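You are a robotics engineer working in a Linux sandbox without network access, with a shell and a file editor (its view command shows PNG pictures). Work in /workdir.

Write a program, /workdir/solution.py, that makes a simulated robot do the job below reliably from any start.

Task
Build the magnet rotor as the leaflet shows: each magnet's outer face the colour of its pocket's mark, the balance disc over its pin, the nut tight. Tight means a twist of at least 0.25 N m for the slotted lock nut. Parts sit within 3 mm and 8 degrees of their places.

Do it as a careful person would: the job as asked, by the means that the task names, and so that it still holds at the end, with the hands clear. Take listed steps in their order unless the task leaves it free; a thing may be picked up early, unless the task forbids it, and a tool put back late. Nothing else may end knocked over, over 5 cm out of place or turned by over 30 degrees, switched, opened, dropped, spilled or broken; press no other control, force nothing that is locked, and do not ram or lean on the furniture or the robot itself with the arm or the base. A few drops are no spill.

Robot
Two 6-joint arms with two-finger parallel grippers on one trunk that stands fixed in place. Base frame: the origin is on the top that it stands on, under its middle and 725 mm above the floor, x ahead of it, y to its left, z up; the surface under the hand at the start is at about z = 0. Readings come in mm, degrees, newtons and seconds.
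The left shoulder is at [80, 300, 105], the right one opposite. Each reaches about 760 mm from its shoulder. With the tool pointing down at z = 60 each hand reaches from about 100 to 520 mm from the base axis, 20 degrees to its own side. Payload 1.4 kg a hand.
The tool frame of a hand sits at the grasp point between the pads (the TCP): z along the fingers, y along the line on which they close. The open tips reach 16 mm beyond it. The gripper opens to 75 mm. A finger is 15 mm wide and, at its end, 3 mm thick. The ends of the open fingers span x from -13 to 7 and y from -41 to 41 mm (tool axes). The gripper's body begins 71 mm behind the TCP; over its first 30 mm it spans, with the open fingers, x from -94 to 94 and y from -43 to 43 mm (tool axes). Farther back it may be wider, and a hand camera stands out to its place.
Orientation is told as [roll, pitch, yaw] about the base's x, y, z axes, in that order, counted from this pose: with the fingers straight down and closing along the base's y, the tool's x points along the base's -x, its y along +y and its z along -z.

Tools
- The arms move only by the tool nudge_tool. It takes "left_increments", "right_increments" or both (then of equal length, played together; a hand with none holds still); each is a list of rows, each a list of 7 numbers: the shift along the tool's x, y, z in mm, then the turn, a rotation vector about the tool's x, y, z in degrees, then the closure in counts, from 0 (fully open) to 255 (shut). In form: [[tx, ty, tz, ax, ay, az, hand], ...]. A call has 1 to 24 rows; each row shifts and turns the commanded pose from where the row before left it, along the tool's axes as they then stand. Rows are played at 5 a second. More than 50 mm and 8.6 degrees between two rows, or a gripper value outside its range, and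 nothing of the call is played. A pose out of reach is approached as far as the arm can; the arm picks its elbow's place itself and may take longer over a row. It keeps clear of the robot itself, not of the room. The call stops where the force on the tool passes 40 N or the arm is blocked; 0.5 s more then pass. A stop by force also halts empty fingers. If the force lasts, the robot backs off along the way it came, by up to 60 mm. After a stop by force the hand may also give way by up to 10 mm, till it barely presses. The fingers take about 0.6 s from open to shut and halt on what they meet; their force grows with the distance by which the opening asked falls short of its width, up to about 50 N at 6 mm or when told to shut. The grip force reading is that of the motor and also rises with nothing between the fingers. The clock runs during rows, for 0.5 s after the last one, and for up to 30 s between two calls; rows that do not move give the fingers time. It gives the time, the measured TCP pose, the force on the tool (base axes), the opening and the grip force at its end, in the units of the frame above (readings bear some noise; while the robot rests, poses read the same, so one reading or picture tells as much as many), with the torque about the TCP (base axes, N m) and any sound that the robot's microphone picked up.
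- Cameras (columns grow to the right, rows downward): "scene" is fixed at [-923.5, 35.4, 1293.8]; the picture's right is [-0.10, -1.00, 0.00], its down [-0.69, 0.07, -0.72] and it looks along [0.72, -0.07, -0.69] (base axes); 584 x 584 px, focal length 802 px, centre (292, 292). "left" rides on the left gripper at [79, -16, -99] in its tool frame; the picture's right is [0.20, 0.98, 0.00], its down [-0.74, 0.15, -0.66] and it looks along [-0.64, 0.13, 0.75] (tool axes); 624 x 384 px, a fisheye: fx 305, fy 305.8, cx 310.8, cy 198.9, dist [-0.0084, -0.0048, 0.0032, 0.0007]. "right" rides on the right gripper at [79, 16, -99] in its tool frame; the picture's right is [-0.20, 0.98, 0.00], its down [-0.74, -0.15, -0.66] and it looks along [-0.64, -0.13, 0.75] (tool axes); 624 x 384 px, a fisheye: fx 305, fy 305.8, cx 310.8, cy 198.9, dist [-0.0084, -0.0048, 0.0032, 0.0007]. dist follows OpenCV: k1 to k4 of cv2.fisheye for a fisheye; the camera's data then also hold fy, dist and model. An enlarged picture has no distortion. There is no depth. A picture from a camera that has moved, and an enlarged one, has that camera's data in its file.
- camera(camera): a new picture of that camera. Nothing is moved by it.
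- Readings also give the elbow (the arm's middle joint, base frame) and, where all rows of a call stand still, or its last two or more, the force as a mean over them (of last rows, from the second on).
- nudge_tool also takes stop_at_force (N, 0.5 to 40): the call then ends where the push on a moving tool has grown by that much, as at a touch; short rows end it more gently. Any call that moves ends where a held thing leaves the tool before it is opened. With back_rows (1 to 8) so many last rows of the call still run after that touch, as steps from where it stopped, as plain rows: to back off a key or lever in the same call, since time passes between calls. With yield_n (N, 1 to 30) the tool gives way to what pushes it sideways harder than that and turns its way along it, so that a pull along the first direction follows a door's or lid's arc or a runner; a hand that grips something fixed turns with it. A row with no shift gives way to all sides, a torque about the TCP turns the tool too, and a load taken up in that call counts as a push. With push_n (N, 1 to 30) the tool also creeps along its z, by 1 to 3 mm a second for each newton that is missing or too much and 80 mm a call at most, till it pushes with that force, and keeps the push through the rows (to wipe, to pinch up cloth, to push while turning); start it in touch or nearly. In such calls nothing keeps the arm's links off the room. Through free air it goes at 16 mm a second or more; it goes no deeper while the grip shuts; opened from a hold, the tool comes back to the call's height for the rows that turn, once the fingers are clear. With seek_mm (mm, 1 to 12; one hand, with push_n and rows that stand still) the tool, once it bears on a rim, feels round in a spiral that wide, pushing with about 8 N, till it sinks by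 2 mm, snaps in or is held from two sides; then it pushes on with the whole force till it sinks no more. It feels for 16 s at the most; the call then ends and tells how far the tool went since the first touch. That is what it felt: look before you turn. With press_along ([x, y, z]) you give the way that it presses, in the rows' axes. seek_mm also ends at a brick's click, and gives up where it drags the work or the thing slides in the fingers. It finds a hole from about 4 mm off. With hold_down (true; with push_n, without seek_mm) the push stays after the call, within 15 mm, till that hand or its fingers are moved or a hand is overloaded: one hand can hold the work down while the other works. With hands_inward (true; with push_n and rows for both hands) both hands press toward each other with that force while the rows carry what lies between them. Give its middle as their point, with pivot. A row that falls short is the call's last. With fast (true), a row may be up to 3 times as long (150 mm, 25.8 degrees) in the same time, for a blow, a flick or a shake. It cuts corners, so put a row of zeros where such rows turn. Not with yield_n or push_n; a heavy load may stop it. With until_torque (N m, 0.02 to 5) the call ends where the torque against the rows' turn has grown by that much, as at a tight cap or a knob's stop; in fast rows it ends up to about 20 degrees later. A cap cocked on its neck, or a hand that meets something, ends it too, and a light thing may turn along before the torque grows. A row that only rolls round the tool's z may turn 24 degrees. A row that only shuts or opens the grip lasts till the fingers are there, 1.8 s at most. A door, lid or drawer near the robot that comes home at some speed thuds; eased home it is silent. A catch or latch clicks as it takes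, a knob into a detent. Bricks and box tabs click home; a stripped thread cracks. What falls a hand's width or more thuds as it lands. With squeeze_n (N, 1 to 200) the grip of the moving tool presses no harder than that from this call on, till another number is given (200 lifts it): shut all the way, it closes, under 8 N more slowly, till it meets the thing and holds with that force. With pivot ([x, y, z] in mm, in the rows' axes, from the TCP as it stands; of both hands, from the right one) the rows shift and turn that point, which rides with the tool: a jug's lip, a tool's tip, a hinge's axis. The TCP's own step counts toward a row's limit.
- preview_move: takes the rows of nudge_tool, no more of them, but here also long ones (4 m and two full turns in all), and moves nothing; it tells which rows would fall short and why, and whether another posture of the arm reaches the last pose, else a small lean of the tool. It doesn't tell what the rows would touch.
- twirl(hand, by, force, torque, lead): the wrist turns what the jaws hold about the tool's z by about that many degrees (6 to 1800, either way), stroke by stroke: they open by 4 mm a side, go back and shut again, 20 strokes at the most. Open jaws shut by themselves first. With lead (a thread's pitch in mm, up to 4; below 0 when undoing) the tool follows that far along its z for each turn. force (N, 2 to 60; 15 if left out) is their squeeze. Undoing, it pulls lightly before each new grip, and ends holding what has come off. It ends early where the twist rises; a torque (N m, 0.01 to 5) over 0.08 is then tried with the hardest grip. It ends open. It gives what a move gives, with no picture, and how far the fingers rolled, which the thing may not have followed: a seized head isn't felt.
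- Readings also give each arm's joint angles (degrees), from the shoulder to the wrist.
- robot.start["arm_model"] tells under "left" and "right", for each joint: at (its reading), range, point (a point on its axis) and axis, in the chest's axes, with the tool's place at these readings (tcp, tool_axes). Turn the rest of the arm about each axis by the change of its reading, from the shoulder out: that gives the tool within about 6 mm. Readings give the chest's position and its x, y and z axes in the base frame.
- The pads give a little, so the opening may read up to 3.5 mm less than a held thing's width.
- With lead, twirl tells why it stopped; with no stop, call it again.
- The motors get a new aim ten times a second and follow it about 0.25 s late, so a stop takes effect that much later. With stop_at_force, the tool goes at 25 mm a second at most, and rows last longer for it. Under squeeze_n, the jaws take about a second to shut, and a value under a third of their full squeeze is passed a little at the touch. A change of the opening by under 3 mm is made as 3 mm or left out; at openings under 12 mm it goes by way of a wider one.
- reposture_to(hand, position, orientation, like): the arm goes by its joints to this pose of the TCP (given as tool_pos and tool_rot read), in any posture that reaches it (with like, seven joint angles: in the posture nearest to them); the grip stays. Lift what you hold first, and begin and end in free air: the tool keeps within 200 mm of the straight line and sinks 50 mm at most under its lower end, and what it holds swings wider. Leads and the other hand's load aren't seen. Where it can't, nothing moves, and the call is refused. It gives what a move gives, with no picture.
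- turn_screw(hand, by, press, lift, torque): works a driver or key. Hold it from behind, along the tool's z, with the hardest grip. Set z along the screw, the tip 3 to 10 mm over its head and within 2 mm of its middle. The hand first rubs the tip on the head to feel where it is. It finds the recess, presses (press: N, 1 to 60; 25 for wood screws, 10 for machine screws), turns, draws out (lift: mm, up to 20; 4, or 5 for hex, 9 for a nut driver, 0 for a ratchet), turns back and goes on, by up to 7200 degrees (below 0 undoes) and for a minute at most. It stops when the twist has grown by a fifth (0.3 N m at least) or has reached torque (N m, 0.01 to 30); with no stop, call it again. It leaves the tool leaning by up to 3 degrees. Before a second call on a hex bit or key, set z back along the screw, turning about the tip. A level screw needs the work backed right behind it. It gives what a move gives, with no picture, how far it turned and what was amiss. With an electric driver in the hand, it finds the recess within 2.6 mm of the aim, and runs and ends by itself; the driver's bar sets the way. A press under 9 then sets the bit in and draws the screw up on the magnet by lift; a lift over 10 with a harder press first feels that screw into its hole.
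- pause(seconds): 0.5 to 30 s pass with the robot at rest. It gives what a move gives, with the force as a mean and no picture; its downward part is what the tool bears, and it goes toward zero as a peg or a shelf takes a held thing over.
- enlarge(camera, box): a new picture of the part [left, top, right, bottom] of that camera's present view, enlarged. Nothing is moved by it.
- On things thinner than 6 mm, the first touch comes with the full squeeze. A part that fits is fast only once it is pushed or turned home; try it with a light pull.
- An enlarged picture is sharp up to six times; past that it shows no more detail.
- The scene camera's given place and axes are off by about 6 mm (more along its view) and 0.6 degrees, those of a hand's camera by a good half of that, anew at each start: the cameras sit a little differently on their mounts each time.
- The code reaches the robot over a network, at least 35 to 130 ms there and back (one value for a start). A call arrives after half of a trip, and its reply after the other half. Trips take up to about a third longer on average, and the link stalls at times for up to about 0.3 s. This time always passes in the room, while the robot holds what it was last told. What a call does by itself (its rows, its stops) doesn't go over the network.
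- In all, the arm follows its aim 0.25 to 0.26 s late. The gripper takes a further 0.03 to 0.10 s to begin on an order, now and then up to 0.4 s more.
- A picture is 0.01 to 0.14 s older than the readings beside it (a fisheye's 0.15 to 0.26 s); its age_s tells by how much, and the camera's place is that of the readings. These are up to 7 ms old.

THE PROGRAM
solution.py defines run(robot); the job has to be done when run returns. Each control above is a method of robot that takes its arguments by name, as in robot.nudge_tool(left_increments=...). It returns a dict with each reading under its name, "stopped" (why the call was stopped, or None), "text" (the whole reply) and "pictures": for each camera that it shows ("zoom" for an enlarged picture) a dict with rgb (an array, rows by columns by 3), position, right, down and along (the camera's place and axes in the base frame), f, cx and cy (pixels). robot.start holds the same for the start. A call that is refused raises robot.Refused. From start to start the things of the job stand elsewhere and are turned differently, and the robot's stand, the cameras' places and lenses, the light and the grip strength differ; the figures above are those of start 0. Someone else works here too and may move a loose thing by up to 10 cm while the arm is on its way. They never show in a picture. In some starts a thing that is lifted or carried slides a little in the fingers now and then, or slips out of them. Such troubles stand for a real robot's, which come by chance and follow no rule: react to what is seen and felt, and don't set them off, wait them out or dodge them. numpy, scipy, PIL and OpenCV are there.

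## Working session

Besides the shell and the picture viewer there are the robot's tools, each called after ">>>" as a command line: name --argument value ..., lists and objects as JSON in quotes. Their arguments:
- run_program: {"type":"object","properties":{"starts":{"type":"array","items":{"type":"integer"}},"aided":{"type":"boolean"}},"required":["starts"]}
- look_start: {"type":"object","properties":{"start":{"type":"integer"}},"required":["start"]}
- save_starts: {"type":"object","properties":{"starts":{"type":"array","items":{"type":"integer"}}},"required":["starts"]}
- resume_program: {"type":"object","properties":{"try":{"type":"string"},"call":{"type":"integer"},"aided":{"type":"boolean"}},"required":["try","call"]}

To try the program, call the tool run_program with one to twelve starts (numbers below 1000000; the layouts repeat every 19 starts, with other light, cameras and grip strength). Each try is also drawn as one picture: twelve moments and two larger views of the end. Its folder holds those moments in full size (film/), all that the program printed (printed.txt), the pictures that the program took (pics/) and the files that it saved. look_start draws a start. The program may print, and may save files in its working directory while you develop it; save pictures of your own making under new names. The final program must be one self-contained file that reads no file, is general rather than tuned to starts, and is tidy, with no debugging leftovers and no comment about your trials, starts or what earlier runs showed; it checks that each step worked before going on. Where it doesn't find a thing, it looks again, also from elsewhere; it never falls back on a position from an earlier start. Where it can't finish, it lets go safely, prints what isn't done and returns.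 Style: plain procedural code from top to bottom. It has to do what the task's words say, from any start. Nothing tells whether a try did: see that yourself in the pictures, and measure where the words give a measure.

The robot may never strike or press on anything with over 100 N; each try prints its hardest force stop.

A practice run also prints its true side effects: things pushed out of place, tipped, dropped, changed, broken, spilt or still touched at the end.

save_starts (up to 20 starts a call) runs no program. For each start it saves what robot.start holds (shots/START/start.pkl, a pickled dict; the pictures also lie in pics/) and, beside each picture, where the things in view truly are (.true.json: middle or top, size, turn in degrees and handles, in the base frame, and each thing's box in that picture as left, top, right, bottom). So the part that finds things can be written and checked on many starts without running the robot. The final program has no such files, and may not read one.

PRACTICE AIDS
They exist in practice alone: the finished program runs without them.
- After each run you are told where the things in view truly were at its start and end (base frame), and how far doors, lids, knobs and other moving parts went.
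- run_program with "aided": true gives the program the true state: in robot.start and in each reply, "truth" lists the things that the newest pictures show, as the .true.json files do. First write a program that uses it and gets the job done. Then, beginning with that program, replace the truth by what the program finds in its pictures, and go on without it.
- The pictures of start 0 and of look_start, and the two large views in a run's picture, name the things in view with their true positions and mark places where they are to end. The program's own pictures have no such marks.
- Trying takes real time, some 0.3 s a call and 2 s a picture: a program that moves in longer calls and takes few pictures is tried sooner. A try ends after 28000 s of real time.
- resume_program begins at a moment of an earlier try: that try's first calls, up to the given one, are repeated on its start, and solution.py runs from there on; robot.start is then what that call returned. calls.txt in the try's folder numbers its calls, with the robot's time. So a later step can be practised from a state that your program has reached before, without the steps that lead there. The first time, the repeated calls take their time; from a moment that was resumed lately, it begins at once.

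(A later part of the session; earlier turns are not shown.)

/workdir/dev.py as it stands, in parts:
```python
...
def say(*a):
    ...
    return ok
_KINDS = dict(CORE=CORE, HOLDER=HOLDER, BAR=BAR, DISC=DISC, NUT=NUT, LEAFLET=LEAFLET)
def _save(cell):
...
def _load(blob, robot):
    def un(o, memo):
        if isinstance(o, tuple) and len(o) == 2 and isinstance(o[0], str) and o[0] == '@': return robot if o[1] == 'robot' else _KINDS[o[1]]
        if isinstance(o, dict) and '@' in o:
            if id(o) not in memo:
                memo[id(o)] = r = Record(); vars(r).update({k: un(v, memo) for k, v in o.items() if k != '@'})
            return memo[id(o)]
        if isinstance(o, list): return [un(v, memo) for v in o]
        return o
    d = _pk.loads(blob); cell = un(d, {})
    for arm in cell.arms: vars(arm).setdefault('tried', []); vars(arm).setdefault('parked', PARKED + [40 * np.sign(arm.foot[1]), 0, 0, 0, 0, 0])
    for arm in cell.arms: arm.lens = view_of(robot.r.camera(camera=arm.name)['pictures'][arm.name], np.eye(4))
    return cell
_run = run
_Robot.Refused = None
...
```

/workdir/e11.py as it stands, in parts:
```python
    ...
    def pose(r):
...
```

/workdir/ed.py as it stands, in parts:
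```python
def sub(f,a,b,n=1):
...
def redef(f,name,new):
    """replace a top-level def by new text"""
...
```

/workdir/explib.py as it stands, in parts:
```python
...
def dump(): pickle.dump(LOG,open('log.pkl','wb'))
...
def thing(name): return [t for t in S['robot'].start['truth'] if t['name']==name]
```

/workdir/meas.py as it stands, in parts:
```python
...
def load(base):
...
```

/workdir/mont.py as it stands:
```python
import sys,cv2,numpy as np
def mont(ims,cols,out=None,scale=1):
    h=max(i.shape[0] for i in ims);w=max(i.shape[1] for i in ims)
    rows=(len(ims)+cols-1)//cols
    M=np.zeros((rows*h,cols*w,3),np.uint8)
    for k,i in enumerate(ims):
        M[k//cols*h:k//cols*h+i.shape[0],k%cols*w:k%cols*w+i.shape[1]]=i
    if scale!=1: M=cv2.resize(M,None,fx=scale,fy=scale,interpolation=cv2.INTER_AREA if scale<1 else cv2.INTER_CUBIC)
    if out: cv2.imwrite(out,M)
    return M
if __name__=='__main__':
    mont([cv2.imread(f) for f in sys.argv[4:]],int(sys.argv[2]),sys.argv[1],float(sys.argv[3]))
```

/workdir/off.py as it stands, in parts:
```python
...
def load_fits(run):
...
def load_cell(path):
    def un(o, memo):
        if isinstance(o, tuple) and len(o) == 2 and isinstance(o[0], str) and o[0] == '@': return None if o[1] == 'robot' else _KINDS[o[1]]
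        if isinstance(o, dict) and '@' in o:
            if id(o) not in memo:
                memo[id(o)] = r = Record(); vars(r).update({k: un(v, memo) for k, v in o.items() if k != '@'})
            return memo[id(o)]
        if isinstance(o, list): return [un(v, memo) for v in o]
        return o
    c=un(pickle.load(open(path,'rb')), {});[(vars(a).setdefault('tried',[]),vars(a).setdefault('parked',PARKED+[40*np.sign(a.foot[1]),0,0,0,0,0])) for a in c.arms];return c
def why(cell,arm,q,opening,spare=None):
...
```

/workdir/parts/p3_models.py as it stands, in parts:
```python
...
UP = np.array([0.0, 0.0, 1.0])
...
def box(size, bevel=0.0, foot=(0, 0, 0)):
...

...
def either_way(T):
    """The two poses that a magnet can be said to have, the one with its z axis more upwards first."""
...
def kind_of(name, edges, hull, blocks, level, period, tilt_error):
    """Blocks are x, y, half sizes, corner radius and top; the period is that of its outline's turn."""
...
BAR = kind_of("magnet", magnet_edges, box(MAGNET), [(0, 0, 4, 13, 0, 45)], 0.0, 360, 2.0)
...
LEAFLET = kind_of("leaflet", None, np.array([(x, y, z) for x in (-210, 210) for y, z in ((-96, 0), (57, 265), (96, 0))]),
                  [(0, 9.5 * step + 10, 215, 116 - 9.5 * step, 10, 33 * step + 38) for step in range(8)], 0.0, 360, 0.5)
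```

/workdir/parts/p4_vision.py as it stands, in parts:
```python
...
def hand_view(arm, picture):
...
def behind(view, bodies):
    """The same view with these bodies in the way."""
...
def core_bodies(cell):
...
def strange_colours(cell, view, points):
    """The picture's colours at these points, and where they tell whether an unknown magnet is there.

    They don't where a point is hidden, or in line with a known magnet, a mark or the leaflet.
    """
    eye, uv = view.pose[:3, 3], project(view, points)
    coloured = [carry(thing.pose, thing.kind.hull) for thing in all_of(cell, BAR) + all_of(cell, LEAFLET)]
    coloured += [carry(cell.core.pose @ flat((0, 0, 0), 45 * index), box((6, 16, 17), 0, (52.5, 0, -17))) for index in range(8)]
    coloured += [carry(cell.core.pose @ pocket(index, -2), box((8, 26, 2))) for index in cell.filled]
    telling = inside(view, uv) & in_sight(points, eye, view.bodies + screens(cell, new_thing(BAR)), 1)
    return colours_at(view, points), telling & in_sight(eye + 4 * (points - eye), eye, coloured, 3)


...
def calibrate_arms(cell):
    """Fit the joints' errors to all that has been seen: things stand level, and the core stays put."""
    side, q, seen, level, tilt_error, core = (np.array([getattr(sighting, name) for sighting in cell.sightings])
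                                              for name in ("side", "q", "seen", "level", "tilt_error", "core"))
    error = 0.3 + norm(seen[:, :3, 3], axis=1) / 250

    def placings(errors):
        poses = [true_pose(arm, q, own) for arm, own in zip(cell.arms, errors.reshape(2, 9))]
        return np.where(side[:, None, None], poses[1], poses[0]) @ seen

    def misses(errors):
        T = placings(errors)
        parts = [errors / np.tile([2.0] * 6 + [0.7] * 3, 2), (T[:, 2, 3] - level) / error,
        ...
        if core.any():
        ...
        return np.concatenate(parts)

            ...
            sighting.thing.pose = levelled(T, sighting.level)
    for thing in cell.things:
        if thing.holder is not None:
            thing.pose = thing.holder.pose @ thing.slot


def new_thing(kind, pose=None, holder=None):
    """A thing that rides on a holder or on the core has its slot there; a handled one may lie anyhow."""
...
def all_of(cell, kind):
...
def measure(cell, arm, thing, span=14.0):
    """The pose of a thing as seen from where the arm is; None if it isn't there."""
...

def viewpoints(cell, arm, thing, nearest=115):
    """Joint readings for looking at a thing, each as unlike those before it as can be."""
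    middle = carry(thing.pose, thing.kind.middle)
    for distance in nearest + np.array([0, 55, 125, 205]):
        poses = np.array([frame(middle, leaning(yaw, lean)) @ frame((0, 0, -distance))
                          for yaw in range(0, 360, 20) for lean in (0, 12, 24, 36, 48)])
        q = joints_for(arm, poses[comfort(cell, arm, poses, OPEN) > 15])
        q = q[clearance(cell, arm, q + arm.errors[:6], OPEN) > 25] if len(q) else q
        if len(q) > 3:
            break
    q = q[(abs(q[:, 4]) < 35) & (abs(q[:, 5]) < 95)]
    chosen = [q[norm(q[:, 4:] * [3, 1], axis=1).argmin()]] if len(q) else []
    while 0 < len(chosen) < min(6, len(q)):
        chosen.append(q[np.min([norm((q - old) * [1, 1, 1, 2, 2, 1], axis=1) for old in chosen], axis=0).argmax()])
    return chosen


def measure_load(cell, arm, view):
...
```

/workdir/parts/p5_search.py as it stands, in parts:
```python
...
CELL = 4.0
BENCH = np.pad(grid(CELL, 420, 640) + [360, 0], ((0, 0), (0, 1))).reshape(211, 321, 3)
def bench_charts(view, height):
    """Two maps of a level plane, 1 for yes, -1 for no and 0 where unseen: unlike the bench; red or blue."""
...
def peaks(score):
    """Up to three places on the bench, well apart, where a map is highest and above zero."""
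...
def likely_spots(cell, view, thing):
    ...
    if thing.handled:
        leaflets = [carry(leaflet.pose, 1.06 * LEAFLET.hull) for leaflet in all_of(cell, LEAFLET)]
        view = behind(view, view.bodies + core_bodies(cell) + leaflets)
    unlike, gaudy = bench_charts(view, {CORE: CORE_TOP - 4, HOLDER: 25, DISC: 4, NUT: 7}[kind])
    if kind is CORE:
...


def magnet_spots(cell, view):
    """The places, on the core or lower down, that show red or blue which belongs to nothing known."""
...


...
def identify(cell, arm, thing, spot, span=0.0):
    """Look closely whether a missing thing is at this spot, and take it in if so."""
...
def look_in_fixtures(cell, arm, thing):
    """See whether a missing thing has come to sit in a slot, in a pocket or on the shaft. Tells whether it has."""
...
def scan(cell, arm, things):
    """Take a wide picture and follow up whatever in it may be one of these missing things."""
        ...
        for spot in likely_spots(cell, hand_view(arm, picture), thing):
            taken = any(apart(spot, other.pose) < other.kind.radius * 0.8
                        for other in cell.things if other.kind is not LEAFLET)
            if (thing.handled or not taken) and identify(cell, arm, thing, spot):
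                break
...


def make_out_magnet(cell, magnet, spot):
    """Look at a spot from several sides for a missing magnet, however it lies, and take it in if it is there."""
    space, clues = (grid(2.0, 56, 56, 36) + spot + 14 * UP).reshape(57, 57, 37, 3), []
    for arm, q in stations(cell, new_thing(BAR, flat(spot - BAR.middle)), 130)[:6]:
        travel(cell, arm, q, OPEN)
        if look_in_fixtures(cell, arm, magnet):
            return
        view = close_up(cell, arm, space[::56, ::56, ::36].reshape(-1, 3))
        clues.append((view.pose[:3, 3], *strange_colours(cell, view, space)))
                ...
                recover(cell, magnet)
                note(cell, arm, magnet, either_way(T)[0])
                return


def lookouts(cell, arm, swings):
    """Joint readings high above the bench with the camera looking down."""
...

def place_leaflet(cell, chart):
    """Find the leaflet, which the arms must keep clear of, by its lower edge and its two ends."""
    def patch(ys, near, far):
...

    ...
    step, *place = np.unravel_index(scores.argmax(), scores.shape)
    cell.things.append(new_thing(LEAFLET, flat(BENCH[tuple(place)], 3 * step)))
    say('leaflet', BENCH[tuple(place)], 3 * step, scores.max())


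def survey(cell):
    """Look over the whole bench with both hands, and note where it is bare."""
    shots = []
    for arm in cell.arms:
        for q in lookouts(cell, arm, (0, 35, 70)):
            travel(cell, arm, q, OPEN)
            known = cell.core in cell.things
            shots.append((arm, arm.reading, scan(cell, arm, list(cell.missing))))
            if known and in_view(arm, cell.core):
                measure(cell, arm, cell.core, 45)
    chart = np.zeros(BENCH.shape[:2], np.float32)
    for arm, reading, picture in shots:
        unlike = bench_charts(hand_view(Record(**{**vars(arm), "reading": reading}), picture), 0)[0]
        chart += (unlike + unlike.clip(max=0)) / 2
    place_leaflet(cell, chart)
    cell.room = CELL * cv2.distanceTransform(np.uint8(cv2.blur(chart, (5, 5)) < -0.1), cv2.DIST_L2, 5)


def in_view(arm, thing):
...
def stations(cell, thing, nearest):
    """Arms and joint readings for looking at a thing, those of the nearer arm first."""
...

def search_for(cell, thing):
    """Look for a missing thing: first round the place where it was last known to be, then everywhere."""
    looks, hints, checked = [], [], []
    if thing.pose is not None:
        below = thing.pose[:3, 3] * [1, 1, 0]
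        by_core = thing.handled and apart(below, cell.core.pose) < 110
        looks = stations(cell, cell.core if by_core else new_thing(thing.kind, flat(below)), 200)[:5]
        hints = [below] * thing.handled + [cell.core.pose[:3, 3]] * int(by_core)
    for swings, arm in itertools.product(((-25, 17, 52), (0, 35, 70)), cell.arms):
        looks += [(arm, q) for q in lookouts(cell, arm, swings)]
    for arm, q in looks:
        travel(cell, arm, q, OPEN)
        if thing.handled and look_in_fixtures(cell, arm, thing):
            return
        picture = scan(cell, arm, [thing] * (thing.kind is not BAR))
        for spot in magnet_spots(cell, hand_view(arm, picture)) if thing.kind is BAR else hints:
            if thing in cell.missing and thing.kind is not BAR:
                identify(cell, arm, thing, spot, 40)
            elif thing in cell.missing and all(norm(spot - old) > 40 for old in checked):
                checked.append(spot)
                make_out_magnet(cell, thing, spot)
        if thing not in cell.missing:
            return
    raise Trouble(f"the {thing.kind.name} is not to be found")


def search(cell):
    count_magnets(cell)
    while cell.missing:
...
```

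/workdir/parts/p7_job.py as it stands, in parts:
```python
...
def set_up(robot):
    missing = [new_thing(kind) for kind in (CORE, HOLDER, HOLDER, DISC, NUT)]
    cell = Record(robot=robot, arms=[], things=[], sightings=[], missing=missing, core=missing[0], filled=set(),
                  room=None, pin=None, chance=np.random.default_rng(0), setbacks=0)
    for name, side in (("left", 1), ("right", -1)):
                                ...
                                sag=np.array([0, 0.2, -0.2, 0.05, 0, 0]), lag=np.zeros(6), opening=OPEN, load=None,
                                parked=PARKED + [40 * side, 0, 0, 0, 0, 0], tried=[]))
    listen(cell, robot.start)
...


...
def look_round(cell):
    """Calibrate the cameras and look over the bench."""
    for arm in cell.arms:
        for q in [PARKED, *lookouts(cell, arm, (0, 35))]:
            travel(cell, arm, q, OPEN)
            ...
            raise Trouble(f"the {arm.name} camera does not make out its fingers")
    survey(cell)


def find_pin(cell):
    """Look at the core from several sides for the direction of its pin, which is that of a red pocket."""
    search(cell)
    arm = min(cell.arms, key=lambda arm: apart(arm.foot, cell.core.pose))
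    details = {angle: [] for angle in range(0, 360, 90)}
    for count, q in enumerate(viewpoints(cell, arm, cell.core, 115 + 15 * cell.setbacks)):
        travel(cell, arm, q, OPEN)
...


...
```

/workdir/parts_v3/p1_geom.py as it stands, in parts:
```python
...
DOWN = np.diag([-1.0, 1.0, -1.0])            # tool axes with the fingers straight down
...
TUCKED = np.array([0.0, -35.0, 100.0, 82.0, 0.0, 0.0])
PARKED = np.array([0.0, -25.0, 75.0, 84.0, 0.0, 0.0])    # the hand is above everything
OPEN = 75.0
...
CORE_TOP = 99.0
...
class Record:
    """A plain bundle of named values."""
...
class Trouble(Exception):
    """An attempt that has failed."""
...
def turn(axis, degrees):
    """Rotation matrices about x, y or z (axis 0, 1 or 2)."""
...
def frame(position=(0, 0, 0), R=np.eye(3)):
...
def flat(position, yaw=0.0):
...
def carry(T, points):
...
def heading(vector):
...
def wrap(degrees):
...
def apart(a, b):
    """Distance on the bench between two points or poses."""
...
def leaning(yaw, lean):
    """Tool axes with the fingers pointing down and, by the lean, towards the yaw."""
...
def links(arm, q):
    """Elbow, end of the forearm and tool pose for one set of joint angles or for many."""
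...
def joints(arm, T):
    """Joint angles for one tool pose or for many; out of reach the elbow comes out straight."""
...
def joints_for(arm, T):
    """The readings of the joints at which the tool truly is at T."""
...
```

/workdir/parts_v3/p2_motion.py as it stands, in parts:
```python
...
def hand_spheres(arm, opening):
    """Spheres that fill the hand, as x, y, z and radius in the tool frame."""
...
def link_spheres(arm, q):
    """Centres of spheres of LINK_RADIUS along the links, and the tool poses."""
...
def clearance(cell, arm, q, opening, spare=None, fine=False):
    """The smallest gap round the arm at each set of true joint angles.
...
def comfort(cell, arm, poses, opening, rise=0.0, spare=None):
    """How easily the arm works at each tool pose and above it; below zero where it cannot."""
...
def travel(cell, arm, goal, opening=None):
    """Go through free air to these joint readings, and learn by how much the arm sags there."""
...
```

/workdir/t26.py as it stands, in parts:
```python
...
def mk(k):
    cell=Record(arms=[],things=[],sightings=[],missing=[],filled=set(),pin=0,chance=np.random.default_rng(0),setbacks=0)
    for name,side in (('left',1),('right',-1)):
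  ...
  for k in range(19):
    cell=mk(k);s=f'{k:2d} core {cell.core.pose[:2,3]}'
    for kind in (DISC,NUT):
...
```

View /workdir/tmp/m.png

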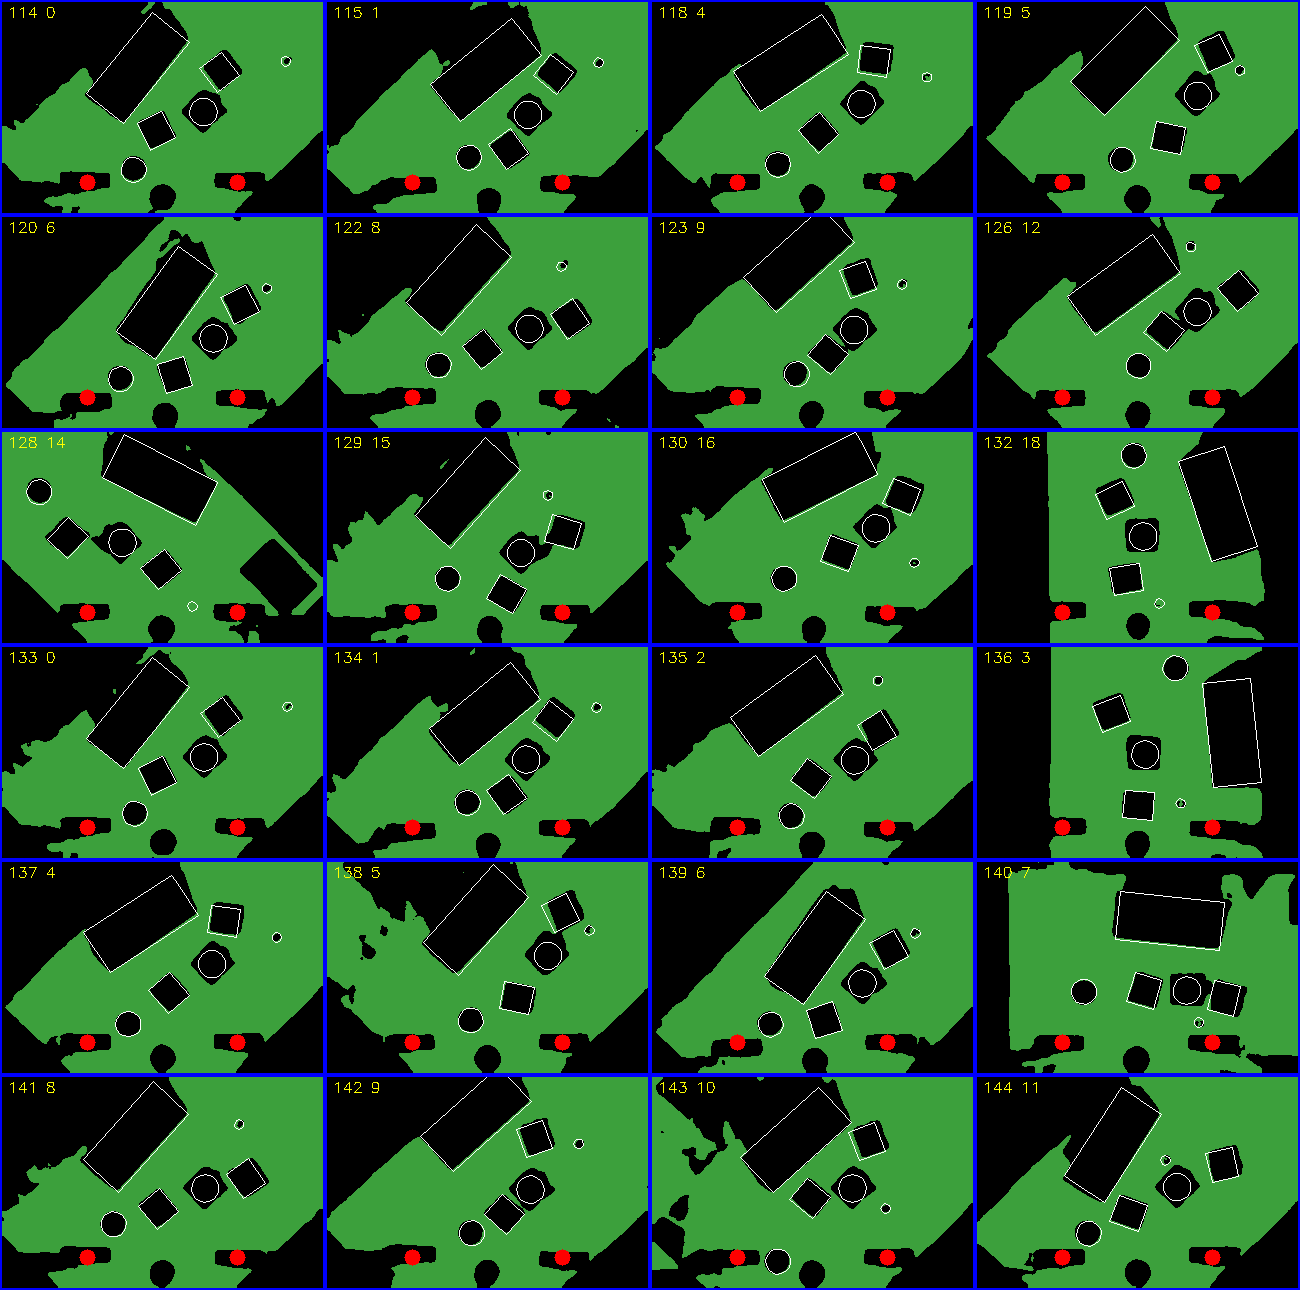

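```bash
cd /workdir && cat > t44.py <<'EOF'
from off import *
import re
def cells(run): return sorted(glob.glob(run+'/cell*.pkl'),key=lambda s:int(re.findall(r'cell(\d+)',s)[0]))
def reading(r,name):
    roll,pitch,yaw=r[name+'_tool_rot'];return frame(r[name+'_tool_pos'],turn(2,yaw)@turn(1,pitch)@turn(0,roll)@DOWN)
def normal(cell):
    leaf=all_of(cell,LEAFLET)[0].pose
    return max((s*cell.core.pose[:3,k] for s in (1,-1) for k in (0,1)),key=lambda n:n@leaf[:3,1])
def extent(cell,arm,q,opening):
    c,T=link_spheres(arm,(q+arm.errors[:6])[None]);sp=hand_spheres(arm,opening);n=normal(cell)
    P=np.vstack([carry(T[0],sp[:,:3]),c[0]]);e=(P-cell.core.pose[:3,3])@n+np.r_[sp[:,3],[48]*9]
    return round(e.max()),int(e.argmax()),round(P[e.argmax(),2])
if __name__=='__main__':
  for run in sorted(glob.glob('runs/03[34]_start*')):
    cell=load_cell(cells(run)[-1]);log,fits,files=load_fits(run);out=[]
    for c,n,k,r in log:
        if r['stopped'] and 'left the tool' not in r['stopped']:
            arm=cell.arms['right_increments' in k]
            out.append((c,arm.name[0],r['stopped'][:12],extent(cell,arm,joints(arm,reading(r,arm.name)),r[arm.name+'_width'])))
    print(run[-3:],int(run[-3:])%19,'parked',[extent(cell,a,a.parked,75)[0] for a in cell.arms],'look',[max(extent(cell,a,q,75)[0] for q in lookouts(cell,a,(0,35,70))) for a in cell.arms],out[:3])
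EOF
python t44.py
```

```text
114 0 parked [372, -210] look [392, -16] []
115 1 parked [373, -201] look [399, -11] []
118 4 parked [367, -209] look [391, -18] []
119 5 parked [345, -207] look [372, -22] []
120 6 parked [398, -149] look [430, 37] []
122 8 parked [342, -198] look [370, -14] []
123 9 parked [335, -194] look [363, -15] []
126 12 parked [337, -205] look [365, -23] []
128 14 parked [-209, 402] look [-5, 421] []
129 15 parked [362, -196] look [388, -8] []
130 16 parked [367, -199] look [390, -9] []
132 18 parked [-197, 483] look [-71, 444] []
133 0 parked [369, -206] look [390, -12] [(148, 'l', 'stopped in r', (467, 31, 375)), (253, 'l', 'stopped in r', (466, 31, 379)), (359, 'l', 'stopped in r', (466, 31, 393))]
134 1 parked [376, -204] look [401, -13] [(415, 'l', 'stopped in r', (467, 31, 383)), (503, 'l', 'stopped in r', (468, 31, 389)), (592, 'l', 'stopped in r', (467, 31, 390))]
135 2 parked [371, -197] look [392, -10] [(138, 'l', 'stopped in r', (473, 48, 421)), (237, 'l', 'stopped in r', (468, 31, 375)), (270, 'l', 'stopped in r', (468, 31, 379))]
136 3 parked [-213, 472] look [-80, 436] [(964, 'r', 'stopped in r', (461, 42, 305)), (1093, 'r', 'stopped in r', (463, 30, 434))]
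137 4 parked [366, -210] look [390, -19] [(197, 'l', 'stopped in r', (464, 31, 392)), (201, 'l', 'stopped in r', (464, 31, 385)), (204, 'l', 'stopped in r', (464, 31, 391))]
138 5 parked [376, -205] look [399, -13] [(526, 'l', 'stopped in r', (477, 48, 425)), (542, 'l', 'stopped in r', (477, 48, 431)), (561, 'l', 'stopped in r', (476, 48, 429))]
139 6 parked [426, -155] look [453, 40] [(138, 'l', 'stopped in r', (463, 1, 421)), (141, 'l', 'stopped in r', (463, 1, 414)), (144, 'l', 'stopped in r', (463, 1, 412))]
140 7 parked [-3, 6] look [56, 67] []
141 8 parked [363, -202] look [387, -13] []
142 9 parked [360, -199] look [383, -13] [(76, 'l', 'stopped in r', (467, 30, 374)), (83, 'l', 'stopped in r', (467, 30, 335)), (91, 'l', 'stopped in r', (467, 30, 345))]
143 10 parked [348, -199] look [377, -18] []
144 11 parked [380, -206] look [402, -13] [(252, 'l', 'stopped in r', (475, 30, 331)), (501, 'l', 'stopped in r', (476, 30, 366)), (1070, 'l', 'stopped in r', (473, 30, 320))]
```

```bash
cd /workdir && cat > t45.py <<'EOF'
from t44 import *
for s,side in (('034_start139',0),('033_start132',1),('034_start133',0)):
    cell=load_cell(cells('runs/'+s)[-1]);arm=cell.arms[side];inw=-np.sign(arm.foot[1])
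    print(s,'tucked',extent(cell,arm,TUCKED,75),'parked',[(sw,extent(cell,arm,PARKED+[inw*sw,0,0,0,0,0],75)[0]) for sw in (-40,-20,0,20,40)])
    for sd in (1,-1): print(sd,[(sw,extent(cell,arm,np.array([inw*sw,*PARKED[1:4],30*sd,-108*sd]),75)[0]) for sw in (0,10,20,35,70)])
    print(links(arm,PARKED)[2][:3,3],links(arm,TUCKED)[2][:3,3])
# survey charts
out={}
for run in sorted(glob.glob('runs/03[34]_start*')):
    c0=cells(run)[0];cell=load_cell(c0);n0=int(re.findall(r'cell(\d+)',c0)[0]);log,fits,files=load_fits(run);ch=[]
    for c,n,k,r in log:
        if n=='camera' and c<=n0:
            arm=cell.arms[k['camera']=='right'];p=json.load(open(files[c][:-4]+'.json'));p['rgb']=cv2.imread(files[c])[:,:,::-1].copy()
            last=[rr for cc,nn,kk,rr in log if cc<c and nn=='nudge_tool'][-1]
            arm.reading=reading(last,arm.name);arm.width=75;ch.append(bench_charts(hand_view(arm,p),0)[0])
    out[run]=np.array(ch,np.float32)
pickle.dump(out,open('tmp/charts.pkl','wb'))
ims=[np.uint8(127+127*(c.sum(0)/np.maximum((c!=0).sum(0),1)))[::-1,::-1] for c in out.values()]
cv2.imwrite('tmp/m.png',np.vstack([np.hstack(ims[i:i+4]) for i in range(0,len(ims),4)]))
EOF
python t45.py
```

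```text
034_start139 tucked (381, 31, 331) parked [(-40, 426), (-20, 424), (0, 397), (20, 348), (40, 284)]
1 [(0, 453), (10, 435), (20, 411), (35, 375), (70, 297)]
-1 [(0, 357), (10, 332), (20, 310), (35, 272), (70, 289)]
[259.83 300.   349.13] [219.24 300.   253.68]
033_start132 tucked (356, 24, 309) parked [(-40, 483), (-20, 421), (0, 355), (20, 374), (40, 401)]
1 [(0, 343), (10, 359), (20, 374), (35, 394), (70, 426)]
-1 [(0, 444), (10, 418), (20, 390), (35, 394), (70, 426)]
[ 259.83 -300.    349.13] [ 219.24 -300.    253.68]
034_start133 tucked (320, 31, 352) parked [(-40, 369), (-20, 364), (0, 333), (20, 278), (40, 213)]
1 [(0, 390), (10, 370), (20, 342), (35, 303), (70, 216)]
-1 [(0, 295), (10, 264), (20, 239), (35, 201), (70, 211)]
[259.83 300.   349.13] [219.24 300.   253.68]
```

View /workdir/tmp/m.png

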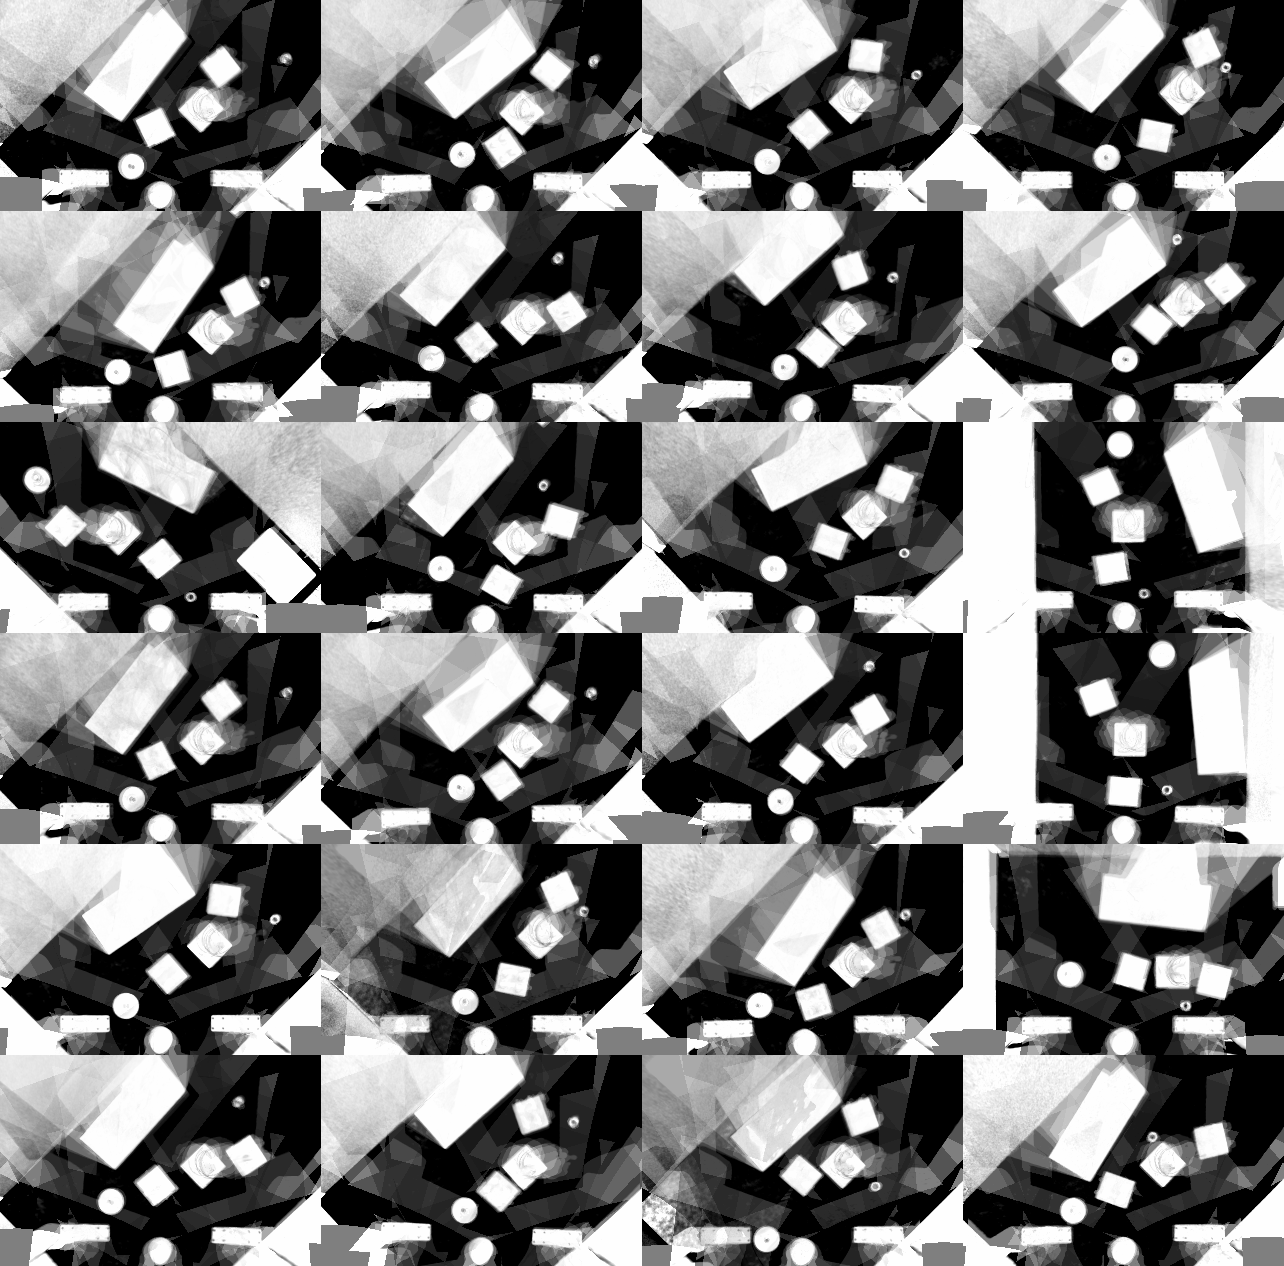

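```bash
cd /workdir && cat > t46.py <<'EOF'
from t44 import *
import time
C=pickle.load(open('tmp/charts.pkl','rb'))
def wall(leaflet,charts):
    local=carry(inv(leaflet),BENCH)
    seen=(charts!=0)&(abs(local[...,0])>250)
    points,values=np.broadcast_to(local,seen.shape+(3,))[seen],charts[seen]
    steps=[]
    for yaw in range(-24,25,2):
        bins=(points@turn(2,yaw)[:,1]/CELL).clip(0,99).astype(int)
        profile=np.bincount(bins,values,100)/(np.bincount(bins,minlength=100)+20)
        steps.append(np.convolve(profile,np.repeat([1,-1],8),'same')[24:80]/8)
    i,j=np.unravel_index(np.argmax(steps),np.shape(steps))
    return leaflet@flat((0,0,0),2*i-24)@frame((0,CELL*(j+24),0)),np.max(steps),CELL*(j+24)
for run,ch in C.items():
    cell=load_cell(cells(run)[0]);t=time.time();W,s,d=wall(all_of(cell,LEAFLET)[0].pose,ch);n=normal(cell)
    foot=max((a.foot for a in cell.arms),key=lambda f:f@n)
    print(run[-3:],int(run[-3:])%19,f'step {s:.2f} d {d} yaw err {wrap(heading(W[:3,1])-heading(n)):.0f} foot dist {(W[:3,3]-foot)@W[:3,1]:.0f} true {465-(foot-cell.core.pose[:3,3])@n:.0f}',f'{time.time()-t:.2f}')
EOF
python t46.py
```

```text
114 0 step 0.76 d 156.0 yaw err 1 foot dist 340 true 346 0.06
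115 1 step 0.85 d 228.0 yaw err 1 foot dist 323 true 327 0.06
118 4 step 0.70 d 148.0 yaw err -0 foot dist 338 true 338 0.06
119 5 step 0.65 d 172.0 yaw err 1 foot dist 342 true 337 0.06
120 6 step 0.68 d 240.0 yaw err -0 foot dist 277 true 267 0.06
122 8 step 0.53 d 140.0 yaw err 2 foot dist 336 true 339 0.06
123 9 step 0.81 d 112.0 yaw err 1 foot dist 340 true 346 0.07
126 12 step 0.62 d 192.0 yaw err 1 foot dist 330 true 333 0.06
128 14 step 1.18 d 180.0 yaw err 0 foot dist 336 true 334 0.06
129 15 step 0.64 d 144.0 yaw err -1 foot dist 336 true 329 0.06
130 16 step 0.63 d 180.0 yaw err 2 foot dist 333 true 336 0.07
132 18 step 0.76 d 172.0 yaw err 0 foot dist 192 true 185 0.06
133 0 step 0.67 d 156.0 yaw err 0 foot dist 340 true 339 0.05
134 1 step 0.81 d 224.0 yaw err 1 foot dist 324 true 330 0.07
135 2 step 0.72 d 124.0 yaw err 1 foot dist 339 true 342 0.05
136 3 step 0.90 d 128.0 yaw err -1 foot dist 191 true 186 0.04
137 4 step 0.91 d 148.0 yaw err -0 foot dist 335 true 336 0.05
138 5 step 0.37 d 168.0 yaw err -0 foot dist 347 true 335 0.05
139 6 step 0.69 d 232.0 yaw err -1 foot dist 274 true 265 0.04
140 7 step 0.55 d 188.0 yaw err 0 foot dist 676 true 674 0.05
141 8 step 0.49 d 124.0 yaw err 1 foot dist 339 true 345 0.04
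142 9 step 1.07 d 104.0 yaw err -1 foot dist 349 true 347 0.05
143 10 step 0.30 d 140.0 yaw err -5 foot dist 352 true 338 0.05
144 11 step 0.89 d 176.0 yaw err 2 foot dist 338 true 339 0.04
```

```bash
cd /workdir && cat > tmp/edit9.py <<'EOF'
import sys; sys.path.insert(0,'/workdir')
from ed import *
sub('p3','''for step in range(8)], 0.0, 360, 0.5)
''','''for step in range(8)], 0.0, 360, 0.5)
WALL = kind_of("wall", None, box((3000, 20, 900), 0, (0, 10, 0)), [(0, 500, 1500, 500, 15, 900)], 0.0, 360, 0.5)
''')
sub('p2','''    for thing in cell.things:
        if thing is not spare''','''    for thing in cell.things + cell.scenery:
        if thing is not spare''')
sub('p4','all_of(cell, BAR) + all_of(cell, LEAFLET)]','all_of(cell, BAR) + cell.scenery]')
sub('p4','a mark or the leaflet.','a mark, the leaflet or the wall.')
sub('p5','''        leaflets = [carry(leaflet.pose, 1.06 * LEAFLET.hull) for leaflet in all_of(cell, LEAFLET)]
        view = behind(view, view.bodies + core_bodies(cell) + leaflets)
''','''        scenery = [carry(other.pose, 1.06 * other.kind.hull) for other in cell.scenery]
        view = behind(view, view.bodies + core_bodies(cell) + scenery)
''')
sub('p5','''            taken = any(apart(spot, other.pose) < other.kind.radius * 0.8
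                        for other in cell.things if other.kind is not LEAFLET)
''','''            taken = any(apart(spot, other.pose) < other.kind.radius * 0.8 for other in cell.things)
''')
sub('p5','def place_leaflet(cell, chart):\n    """Find the leaflet, which the arms must keep clear of, by its lower edge and its two ends."""',
 'def find_leaflet(chart):\n    """The leaflet\'s pose, by its lower edge and its two ends."""')
sub('p5','''    cell.things.append(new_thing(LEAFLET, flat(BENCH[tuple(place)], 3 * step)))
    say('leaflet', BENCH[tuple(place)], 3 * step, scores.max())
''','''    say('leaflet', BENCH[tuple(place)], 3 * step, scores.max())
    return flat(BENCH[tuple(place)], 3 * step)


def find_wall(charts, leaflet):
    """The pose of the wall behind the leaflet, by the step that its foot makes on the maps."""
    local = np.broadcast_to(carry(inv(leaflet), BENCH), charts.shape + (3,))
    seen, steps = (charts != 0) & (abs(local[..., 0]) > 250), []
    for yaw in range(-30, 31, 2):
        strips = (local[seen] @ turn(2, yaw)[:, 1] / CELL).clip(0, 109).astype(int)
        profile = np.bincount(strips, charts[seen], 110) / (np.bincount(strips, minlength=110) + 20)
        steps.append(np.convolve(profile, np.repeat([1, -1], 8), "same")[20:100])
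    step, strip = np.unravel_index(np.argmax(steps), np.shape(steps))
    say('wall', 2 * step - 30, CELL * (strip + 20), np.max(steps) / 8)
    return leaflet @ flat((0, 0, 0), 2 * step - 30) @ frame((0, CELL * (strip + 20), 0))
''')
redef('p5','survey','''
def survey(cell):
    """Look over the whole bench with both hands; note where it is bare, and what the arms must keep clear of."""
    shots = []
    for arm in cell.arms:
        for q in lookouts(cell, arm, (10, 40, 70)):
            travel(cell, arm, q, OPEN)
            known = cell.core in cell.things
            shots.append((arm, arm.reading, scan(cell, arm, list(cell.missing))))
            if known and in_view(arm, cell.core):
                measure(cell, arm, cell.core, 45)
    charts = np.array([bench_charts(hand_view(Record(**{**vars(arm), "reading": reading}), picture), 0)[0]
                       for arm, reading, picture in shots], np.float32)
    chart = (charts + charts.clip(max=0)).sum(0) / 2
    leaflet = find_leaflet(chart)
    cell.scenery = [new_thing(LEAFLET, leaflet), new_thing(WALL, find_wall(charts, leaflet))]
    cell.room = CELL * cv2.distanceTransform(np.uint8(cv2.blur(chart, (5, 5)) < -0.1), cv2.DIST_L2, 5)
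''')
redef('p5','magnet_spots','''
def magnet_spots(cell, view, near, reach):
    """The places round a point, on the core or on the bench, that show red or blue which belongs to nothing known."""
    on_bench = cv2.fillConvexPoly(0 * cell.room, cv2.convexHull(cv2.findNonZero(np.uint8(cell.room > 20))), 1)
    on_core = norm((BENCH - cell.core.pose[:3, 3])[..., :2], axis=-1) < 75
    spots = []
    for height, region in ((CORE_TOP + 6, on_core), (14, on_bench)):
        colours, telling = strange_colours(cell, view, BENCH + height * UP)
        area = CELL**2 * np.float32(abs(colours) * telling * region * (norm(BENCH - near, axis=-1) < reach))
        spots += [spot + height * UP for spot in peaks(121 * cv2.blur(area, (11, 11)) - 100)]
    return spots
''')
redef('p5','search_for','''
def search_for(cell, thing):
    """Look for a missing thing: first round the place where it was last known to be, then everywhere."""
    looks, hints, checked = [], [], []
    if thing.pose is not None:
        below = thing.pose[:3, 3] * [1, 1, 0]
        by_core = thing.handled and apart(below, cell.core.pose) < 110
        looks = stations(cell, cell.core if by_core else new_thing(thing.kind, flat(below)), 200)[:5]
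        hints = [below] * thing.handled + [cell.core.pose[:3, 3]] * int(by_core)
    close_looks = len(looks)
    for swings, arm in itertools.product(((-25, 25, 55), (10, 40, 70)), cell.arms):
        looks += [(arm, q) for q in lookouts(cell, arm, swings)]
    for count, (arm, q) in enumerate(looks):
        travel(cell, arm, q, OPEN)
        if thing.handled and look_in_fixtures(cell, arm, thing):
            return
        if thing.kind is BAR:
            view = hand_view(arm, scan(cell, arm, []))
            for spot in magnet_spots(cell, view, below, 200 if count < close_looks else np.inf):
                if all(norm(spot - old) > 40 for old in checked) and make_out_magnet(cell, thing, spot):
                    return
                checked.append(spot)
        else:
            scan(cell, arm, [thing])
            if thing not in cell.missing or any(identify(cell, arm, thing, spot, 40) for spot in hints):
                return
    raise Trouble(f"the {thing.kind.name} is not to be found")
''')
sub('p5','''        if look_in_fixtures(cell, arm, magnet):
            return
''','''        if look_in_fixtures(cell, arm, magnet):
            return True
''')
sub('p5','''either_way(T)[0])
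                return
''','''either_way(T)[0])
                return True
    return False
''')
sub('p5','and take it in if it is there."""\n    space','and take it in. Tells whether it has."""\n    space')
redef('p4','viewpoints','''
def viewpoints(cell, arm, thing, nearest=115):
    """Joint readings for looking at a thing, each as unlike those before it as can be."""
    middle, q = carry(thing.pose, thing.kind.middle), np.zeros((0, 6))
    for distance in nearest + np.array([0, 55, 125, 205]):
        poses = np.array([frame(middle, leaning(yaw, lean)) @ frame((0, 0, -distance))
                          for yaw in range(0, 360, 20) for lean in (0, 12, 24, 36, 48)])
        more = joints_for(arm, poses)
        easy = (comfort(cell, arm, poses, OPEN) > 15) & (abs(more[:, 4]) < 40) & (abs(more[:, 5]) < 100)
        q = np.vstack([q, more[easy & (clearance(cell, arm, more + arm.errors[:6], OPEN) > 25)]])
        if len(q) > 5:
            break
    chosen = [q[norm(q[:, 4:] * [3, 1], axis=1).argmin()]] if len(q) else []
    while 0 < len(chosen) < min(6, len(q)):
        chosen.append(q[np.min([norm((q - old) * [1, 1, 1, 2, 2, 1], axis=1) for old in chosen], axis=0).argmax()])
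    return chosen
''')
sub('p7','things=[], sightings=[], missing=missing, core=missing[0], filled=set(),\n                  room=None,',
 'things=[], scenery=[], sightings=[], missing=missing, core=missing[0],\n                  filled=set(), room=None,')
sub('p7','parked=PARKED + [40 * side, 0, 0, 0, 0, 0], tried','parked=PARKED, tried')
sub('p7','lookouts(cell, arm, (0, 35))','lookouts(cell, arm, (10, 40))')
sub('p7','''    survey(cell)
''','''    survey(cell)
    for arm in cell.arms:
        q = PARKED + np.outer(np.sign(arm.foot[1]) * np.arange(0, 41, 5), np.eye(6)[0])
        arm.parked = q[(clearance(cell, arm, q + arm.errors[:6], OPEN).clip(max=25) + np.arange(len(q)) / 10).argmax()]
''')
sub('p7','"""Calibrate the cameras and look over the bench."""','"""Calibrate the cameras, look over the bench, and have each arm park as far outwards as is clear."""')
sub('p7','''    arm = min(cell.arms, key=lambda arm: apart(arm.foot, cell.core.pose))
    details''','''    details''')
sub('p7','for count, q in enumerate(viewpoints(cell, arm, cell.core, 115 + 15 * cell.setbacks)):','for count, (arm, q) in enumerate(stations(cell, cell.core, 115 + 15 * cell.setbacks)):')
sub('p7','''    arm = min(cell.arms, key=lambda arm: apart(arm.foot, cell.core.pose))
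    for q in viewpoints(cell, arm, cell.core, 115 + 15 * cell.setbacks):''','''    for arm, q in stations(cell, cell.core, 115 + 15 * cell.setbacks):''')
for f in ('dev.py','off.py'): sub(f,'LEAFLET=LEAFLET)','LEAFLET=LEAFLET, WALL=WALL)')
sub('off.py',"for a in c.arms];return c","for a in c.arms];vars(c).setdefault('scenery',[]);return c")
sub('t26.py',"things=[],sightings","things=[],scenery=[],sightings")
sub('t26.py',"    return cell\n","""    leaf=all_of(cell,LEAFLET)[0];cell.things.remove(leaf)
    n=max((s*cell.core.pose[:3,k] for s in (1,-1) for k in (0,1)),key=lambda n:n@(leaf.pose-cell.core.pose)[:3,3])
    if leaf.pose[:3,1]@n<0: leaf.pose=leaf.pose@flat((0,0,0),180)
    cell.scenery=[leaf,new_thing(WALL,flat(cell.core.pose[:3,3]*[1,1,0]+465*n,heading(n)-90))]
    for arm in cell.arms:
        q = PARKED + np.outer(np.sign(arm.foot[1]) * np.arange(0, 41, 5), np.eye(6)[0])
        arm.parked = q[(clearance(cell, arm, q + arm.errors[:6], OPEN).clip(max=25) + np.arange(len(q)) / 10).argmax()]
    return cell
""")
sub('t26.py',"s=f'{k:2d} core {cell.core.pose[:2,3]}'","s=f'{k:2d} park {[int(a.parked[0]) for a in cell.arms]} vp {[len(viewpoints(cell,a,cell.core)) for a in cell.arms]}'")
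EOF
python tmp/edit9.py && python t26.py 2>&1 | cut -c1-260
```

```text
 0 park [40, -40] vp [6, 6] | disc [108. 112.] take 31(343) direct 24 |  nut [ 534. -491.] take 28(113) direct 25 | take [31 31 31 31 31 29 29 26] give [26 23 21 26 22 27 27 23] pairs [27 23 19 21 21 26 27 21]
 1 park [40, -40] vp [6, 6] | disc [171.  77.] take 31(523) direct 26 |  nut [ 533. -448.] take 30(127) direct 26 | take [31 31 31 31 31 27 27 26] give [26 23 21 26 22 27 27 23] pairs [20 26 22 26 27 27 22 21]
 2 park [40, -40] vp [6, 6] | disc [106.  86.] take 31(306) direct 25 |  nut [ 648. -248.] take 20(26) direct 20 | take [31 31 31 31 31 31 31 29] give [26 23 21 26 22 27 27 23] pairs [26 22 20 26 21 22 27 27]
 3 park [40, -20] vp [6, 6] | disc [ 694. -142.] take 11(5) direct 0 |  nut [ 155. -166.] take 31(321) direct 25 | take [25 20 27 23 31 31 31 31] give [25 26 25 21 21 21 25 26] pairs [25 20 23 21 21 26 21 23]
 4 park [40, -40] vp [6, 6] | disc [131. 135.] take 31(406) direct 26 |  nut [ 471. -457.] take 31(254) direct 26 | take [31 31 31 31 27 27 25 23] give [26 20 23 26 25 27 27 21] pairs [25 21 27 26 23 21 25 10]
 5 park [40, -40] vp [6, 6] | disc [148.  63.] take 31(484) direct 26 |  nut [ 504. -403.] take 31(200) direct 26 | take [31 31 31 31 26 22 25 20] give [21  8 23 23 26 27 27 21] pairs [22 27 27 26  8 21 21 20]
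 6 park [40, -40] vp [6, 5] | disc [150. 173.] take 31(228) direct 26 |  nut [ 490. -414.] take 31(215) direct 28 | take [31 31 31 31 31 31 31 30] give [26 23 23 26 21 27 27 21] pairs [25 19 22 23 21 27 24 21]
 7 park [40, -40] vp [6, 1] | disc [258. 204.] take 31(399) direct 24 |  nut [ 137. -252.] take 0(0) direct 0 | take [31 31 31 31 31 31 31 31] give [21 25 23 20 26 21 27 27] pairs [20 20 21 23 26 25 27 27]
 8 park [40, -40] vp [6, 6] | disc [185. 200.] take 31(288) direct 25 |  nut [ 588. -296.] take 25(85) direct 25 | take [31 31 31 31 31 31 31 31] give [26 23 21 26 22 27 27 23] pairs [20 22 23 26 26 27 20 27]
 9 park [40, -40] vp [6, 6] | disc [153.  69.] take 31(462) direct 26 |  nut [ 519. -348.] take 31(216) direct 26 | take [31 31 31 31 27 23 27 23] give [26 23 21 26 22 27 27 23] pairs [27 27 26 20 19 21 23 21]
10 park [40, -40] vp [6, 6] | disc [ 44. 138.] take 28(39) direct 12 |  nut [ 250. -291.] take 31(251) direct 26 | take [31 31 31 31 31 25 31 25] give [26 23 21 26 22 27 27 23] pairs [18 22 27 27 26 21 23 21]
11 park [40, -40] vp [6, 6] | disc [155. 195.] take 29(161) direct 24 |  nut [ 442. -123.] take 31(11) direct 26 | take [31 31 31 27 31 31 31 31] give [26 23 21 26 22 27 27 23] pairs [17 22 26 21 21 27 23 27]
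12 park [40, -40] vp [6, 6] | disc [189.  -7.] take 31(585) direct 26 |  nut [ 662. -212.] take 18(13) direct 18 | take [31 31 31 31 31 27 27 26] give [21  8 23 23 26 27 27 21] pairs [ 8 26 21 27 22 21 27 21]
Traceback (most recent call last):
  File "/workdir/t26.py", line 26, in <module>
    cell=mk(k);s=f'{k:2d} park {[int(a.parked[0]) for a in cell.arms]} vp {[len(viewpoints(cell,a,cell.core)) for a in cell.arms]}'
  File "/workdir/t26.py", line 16, in mk
    leaf=all_of(cell,LEAFLET)[0];cell.things.remove(leaf)
         ~~~~~~~~~~~~~~~~~~~~^^^
IndexError: list index out of range
```

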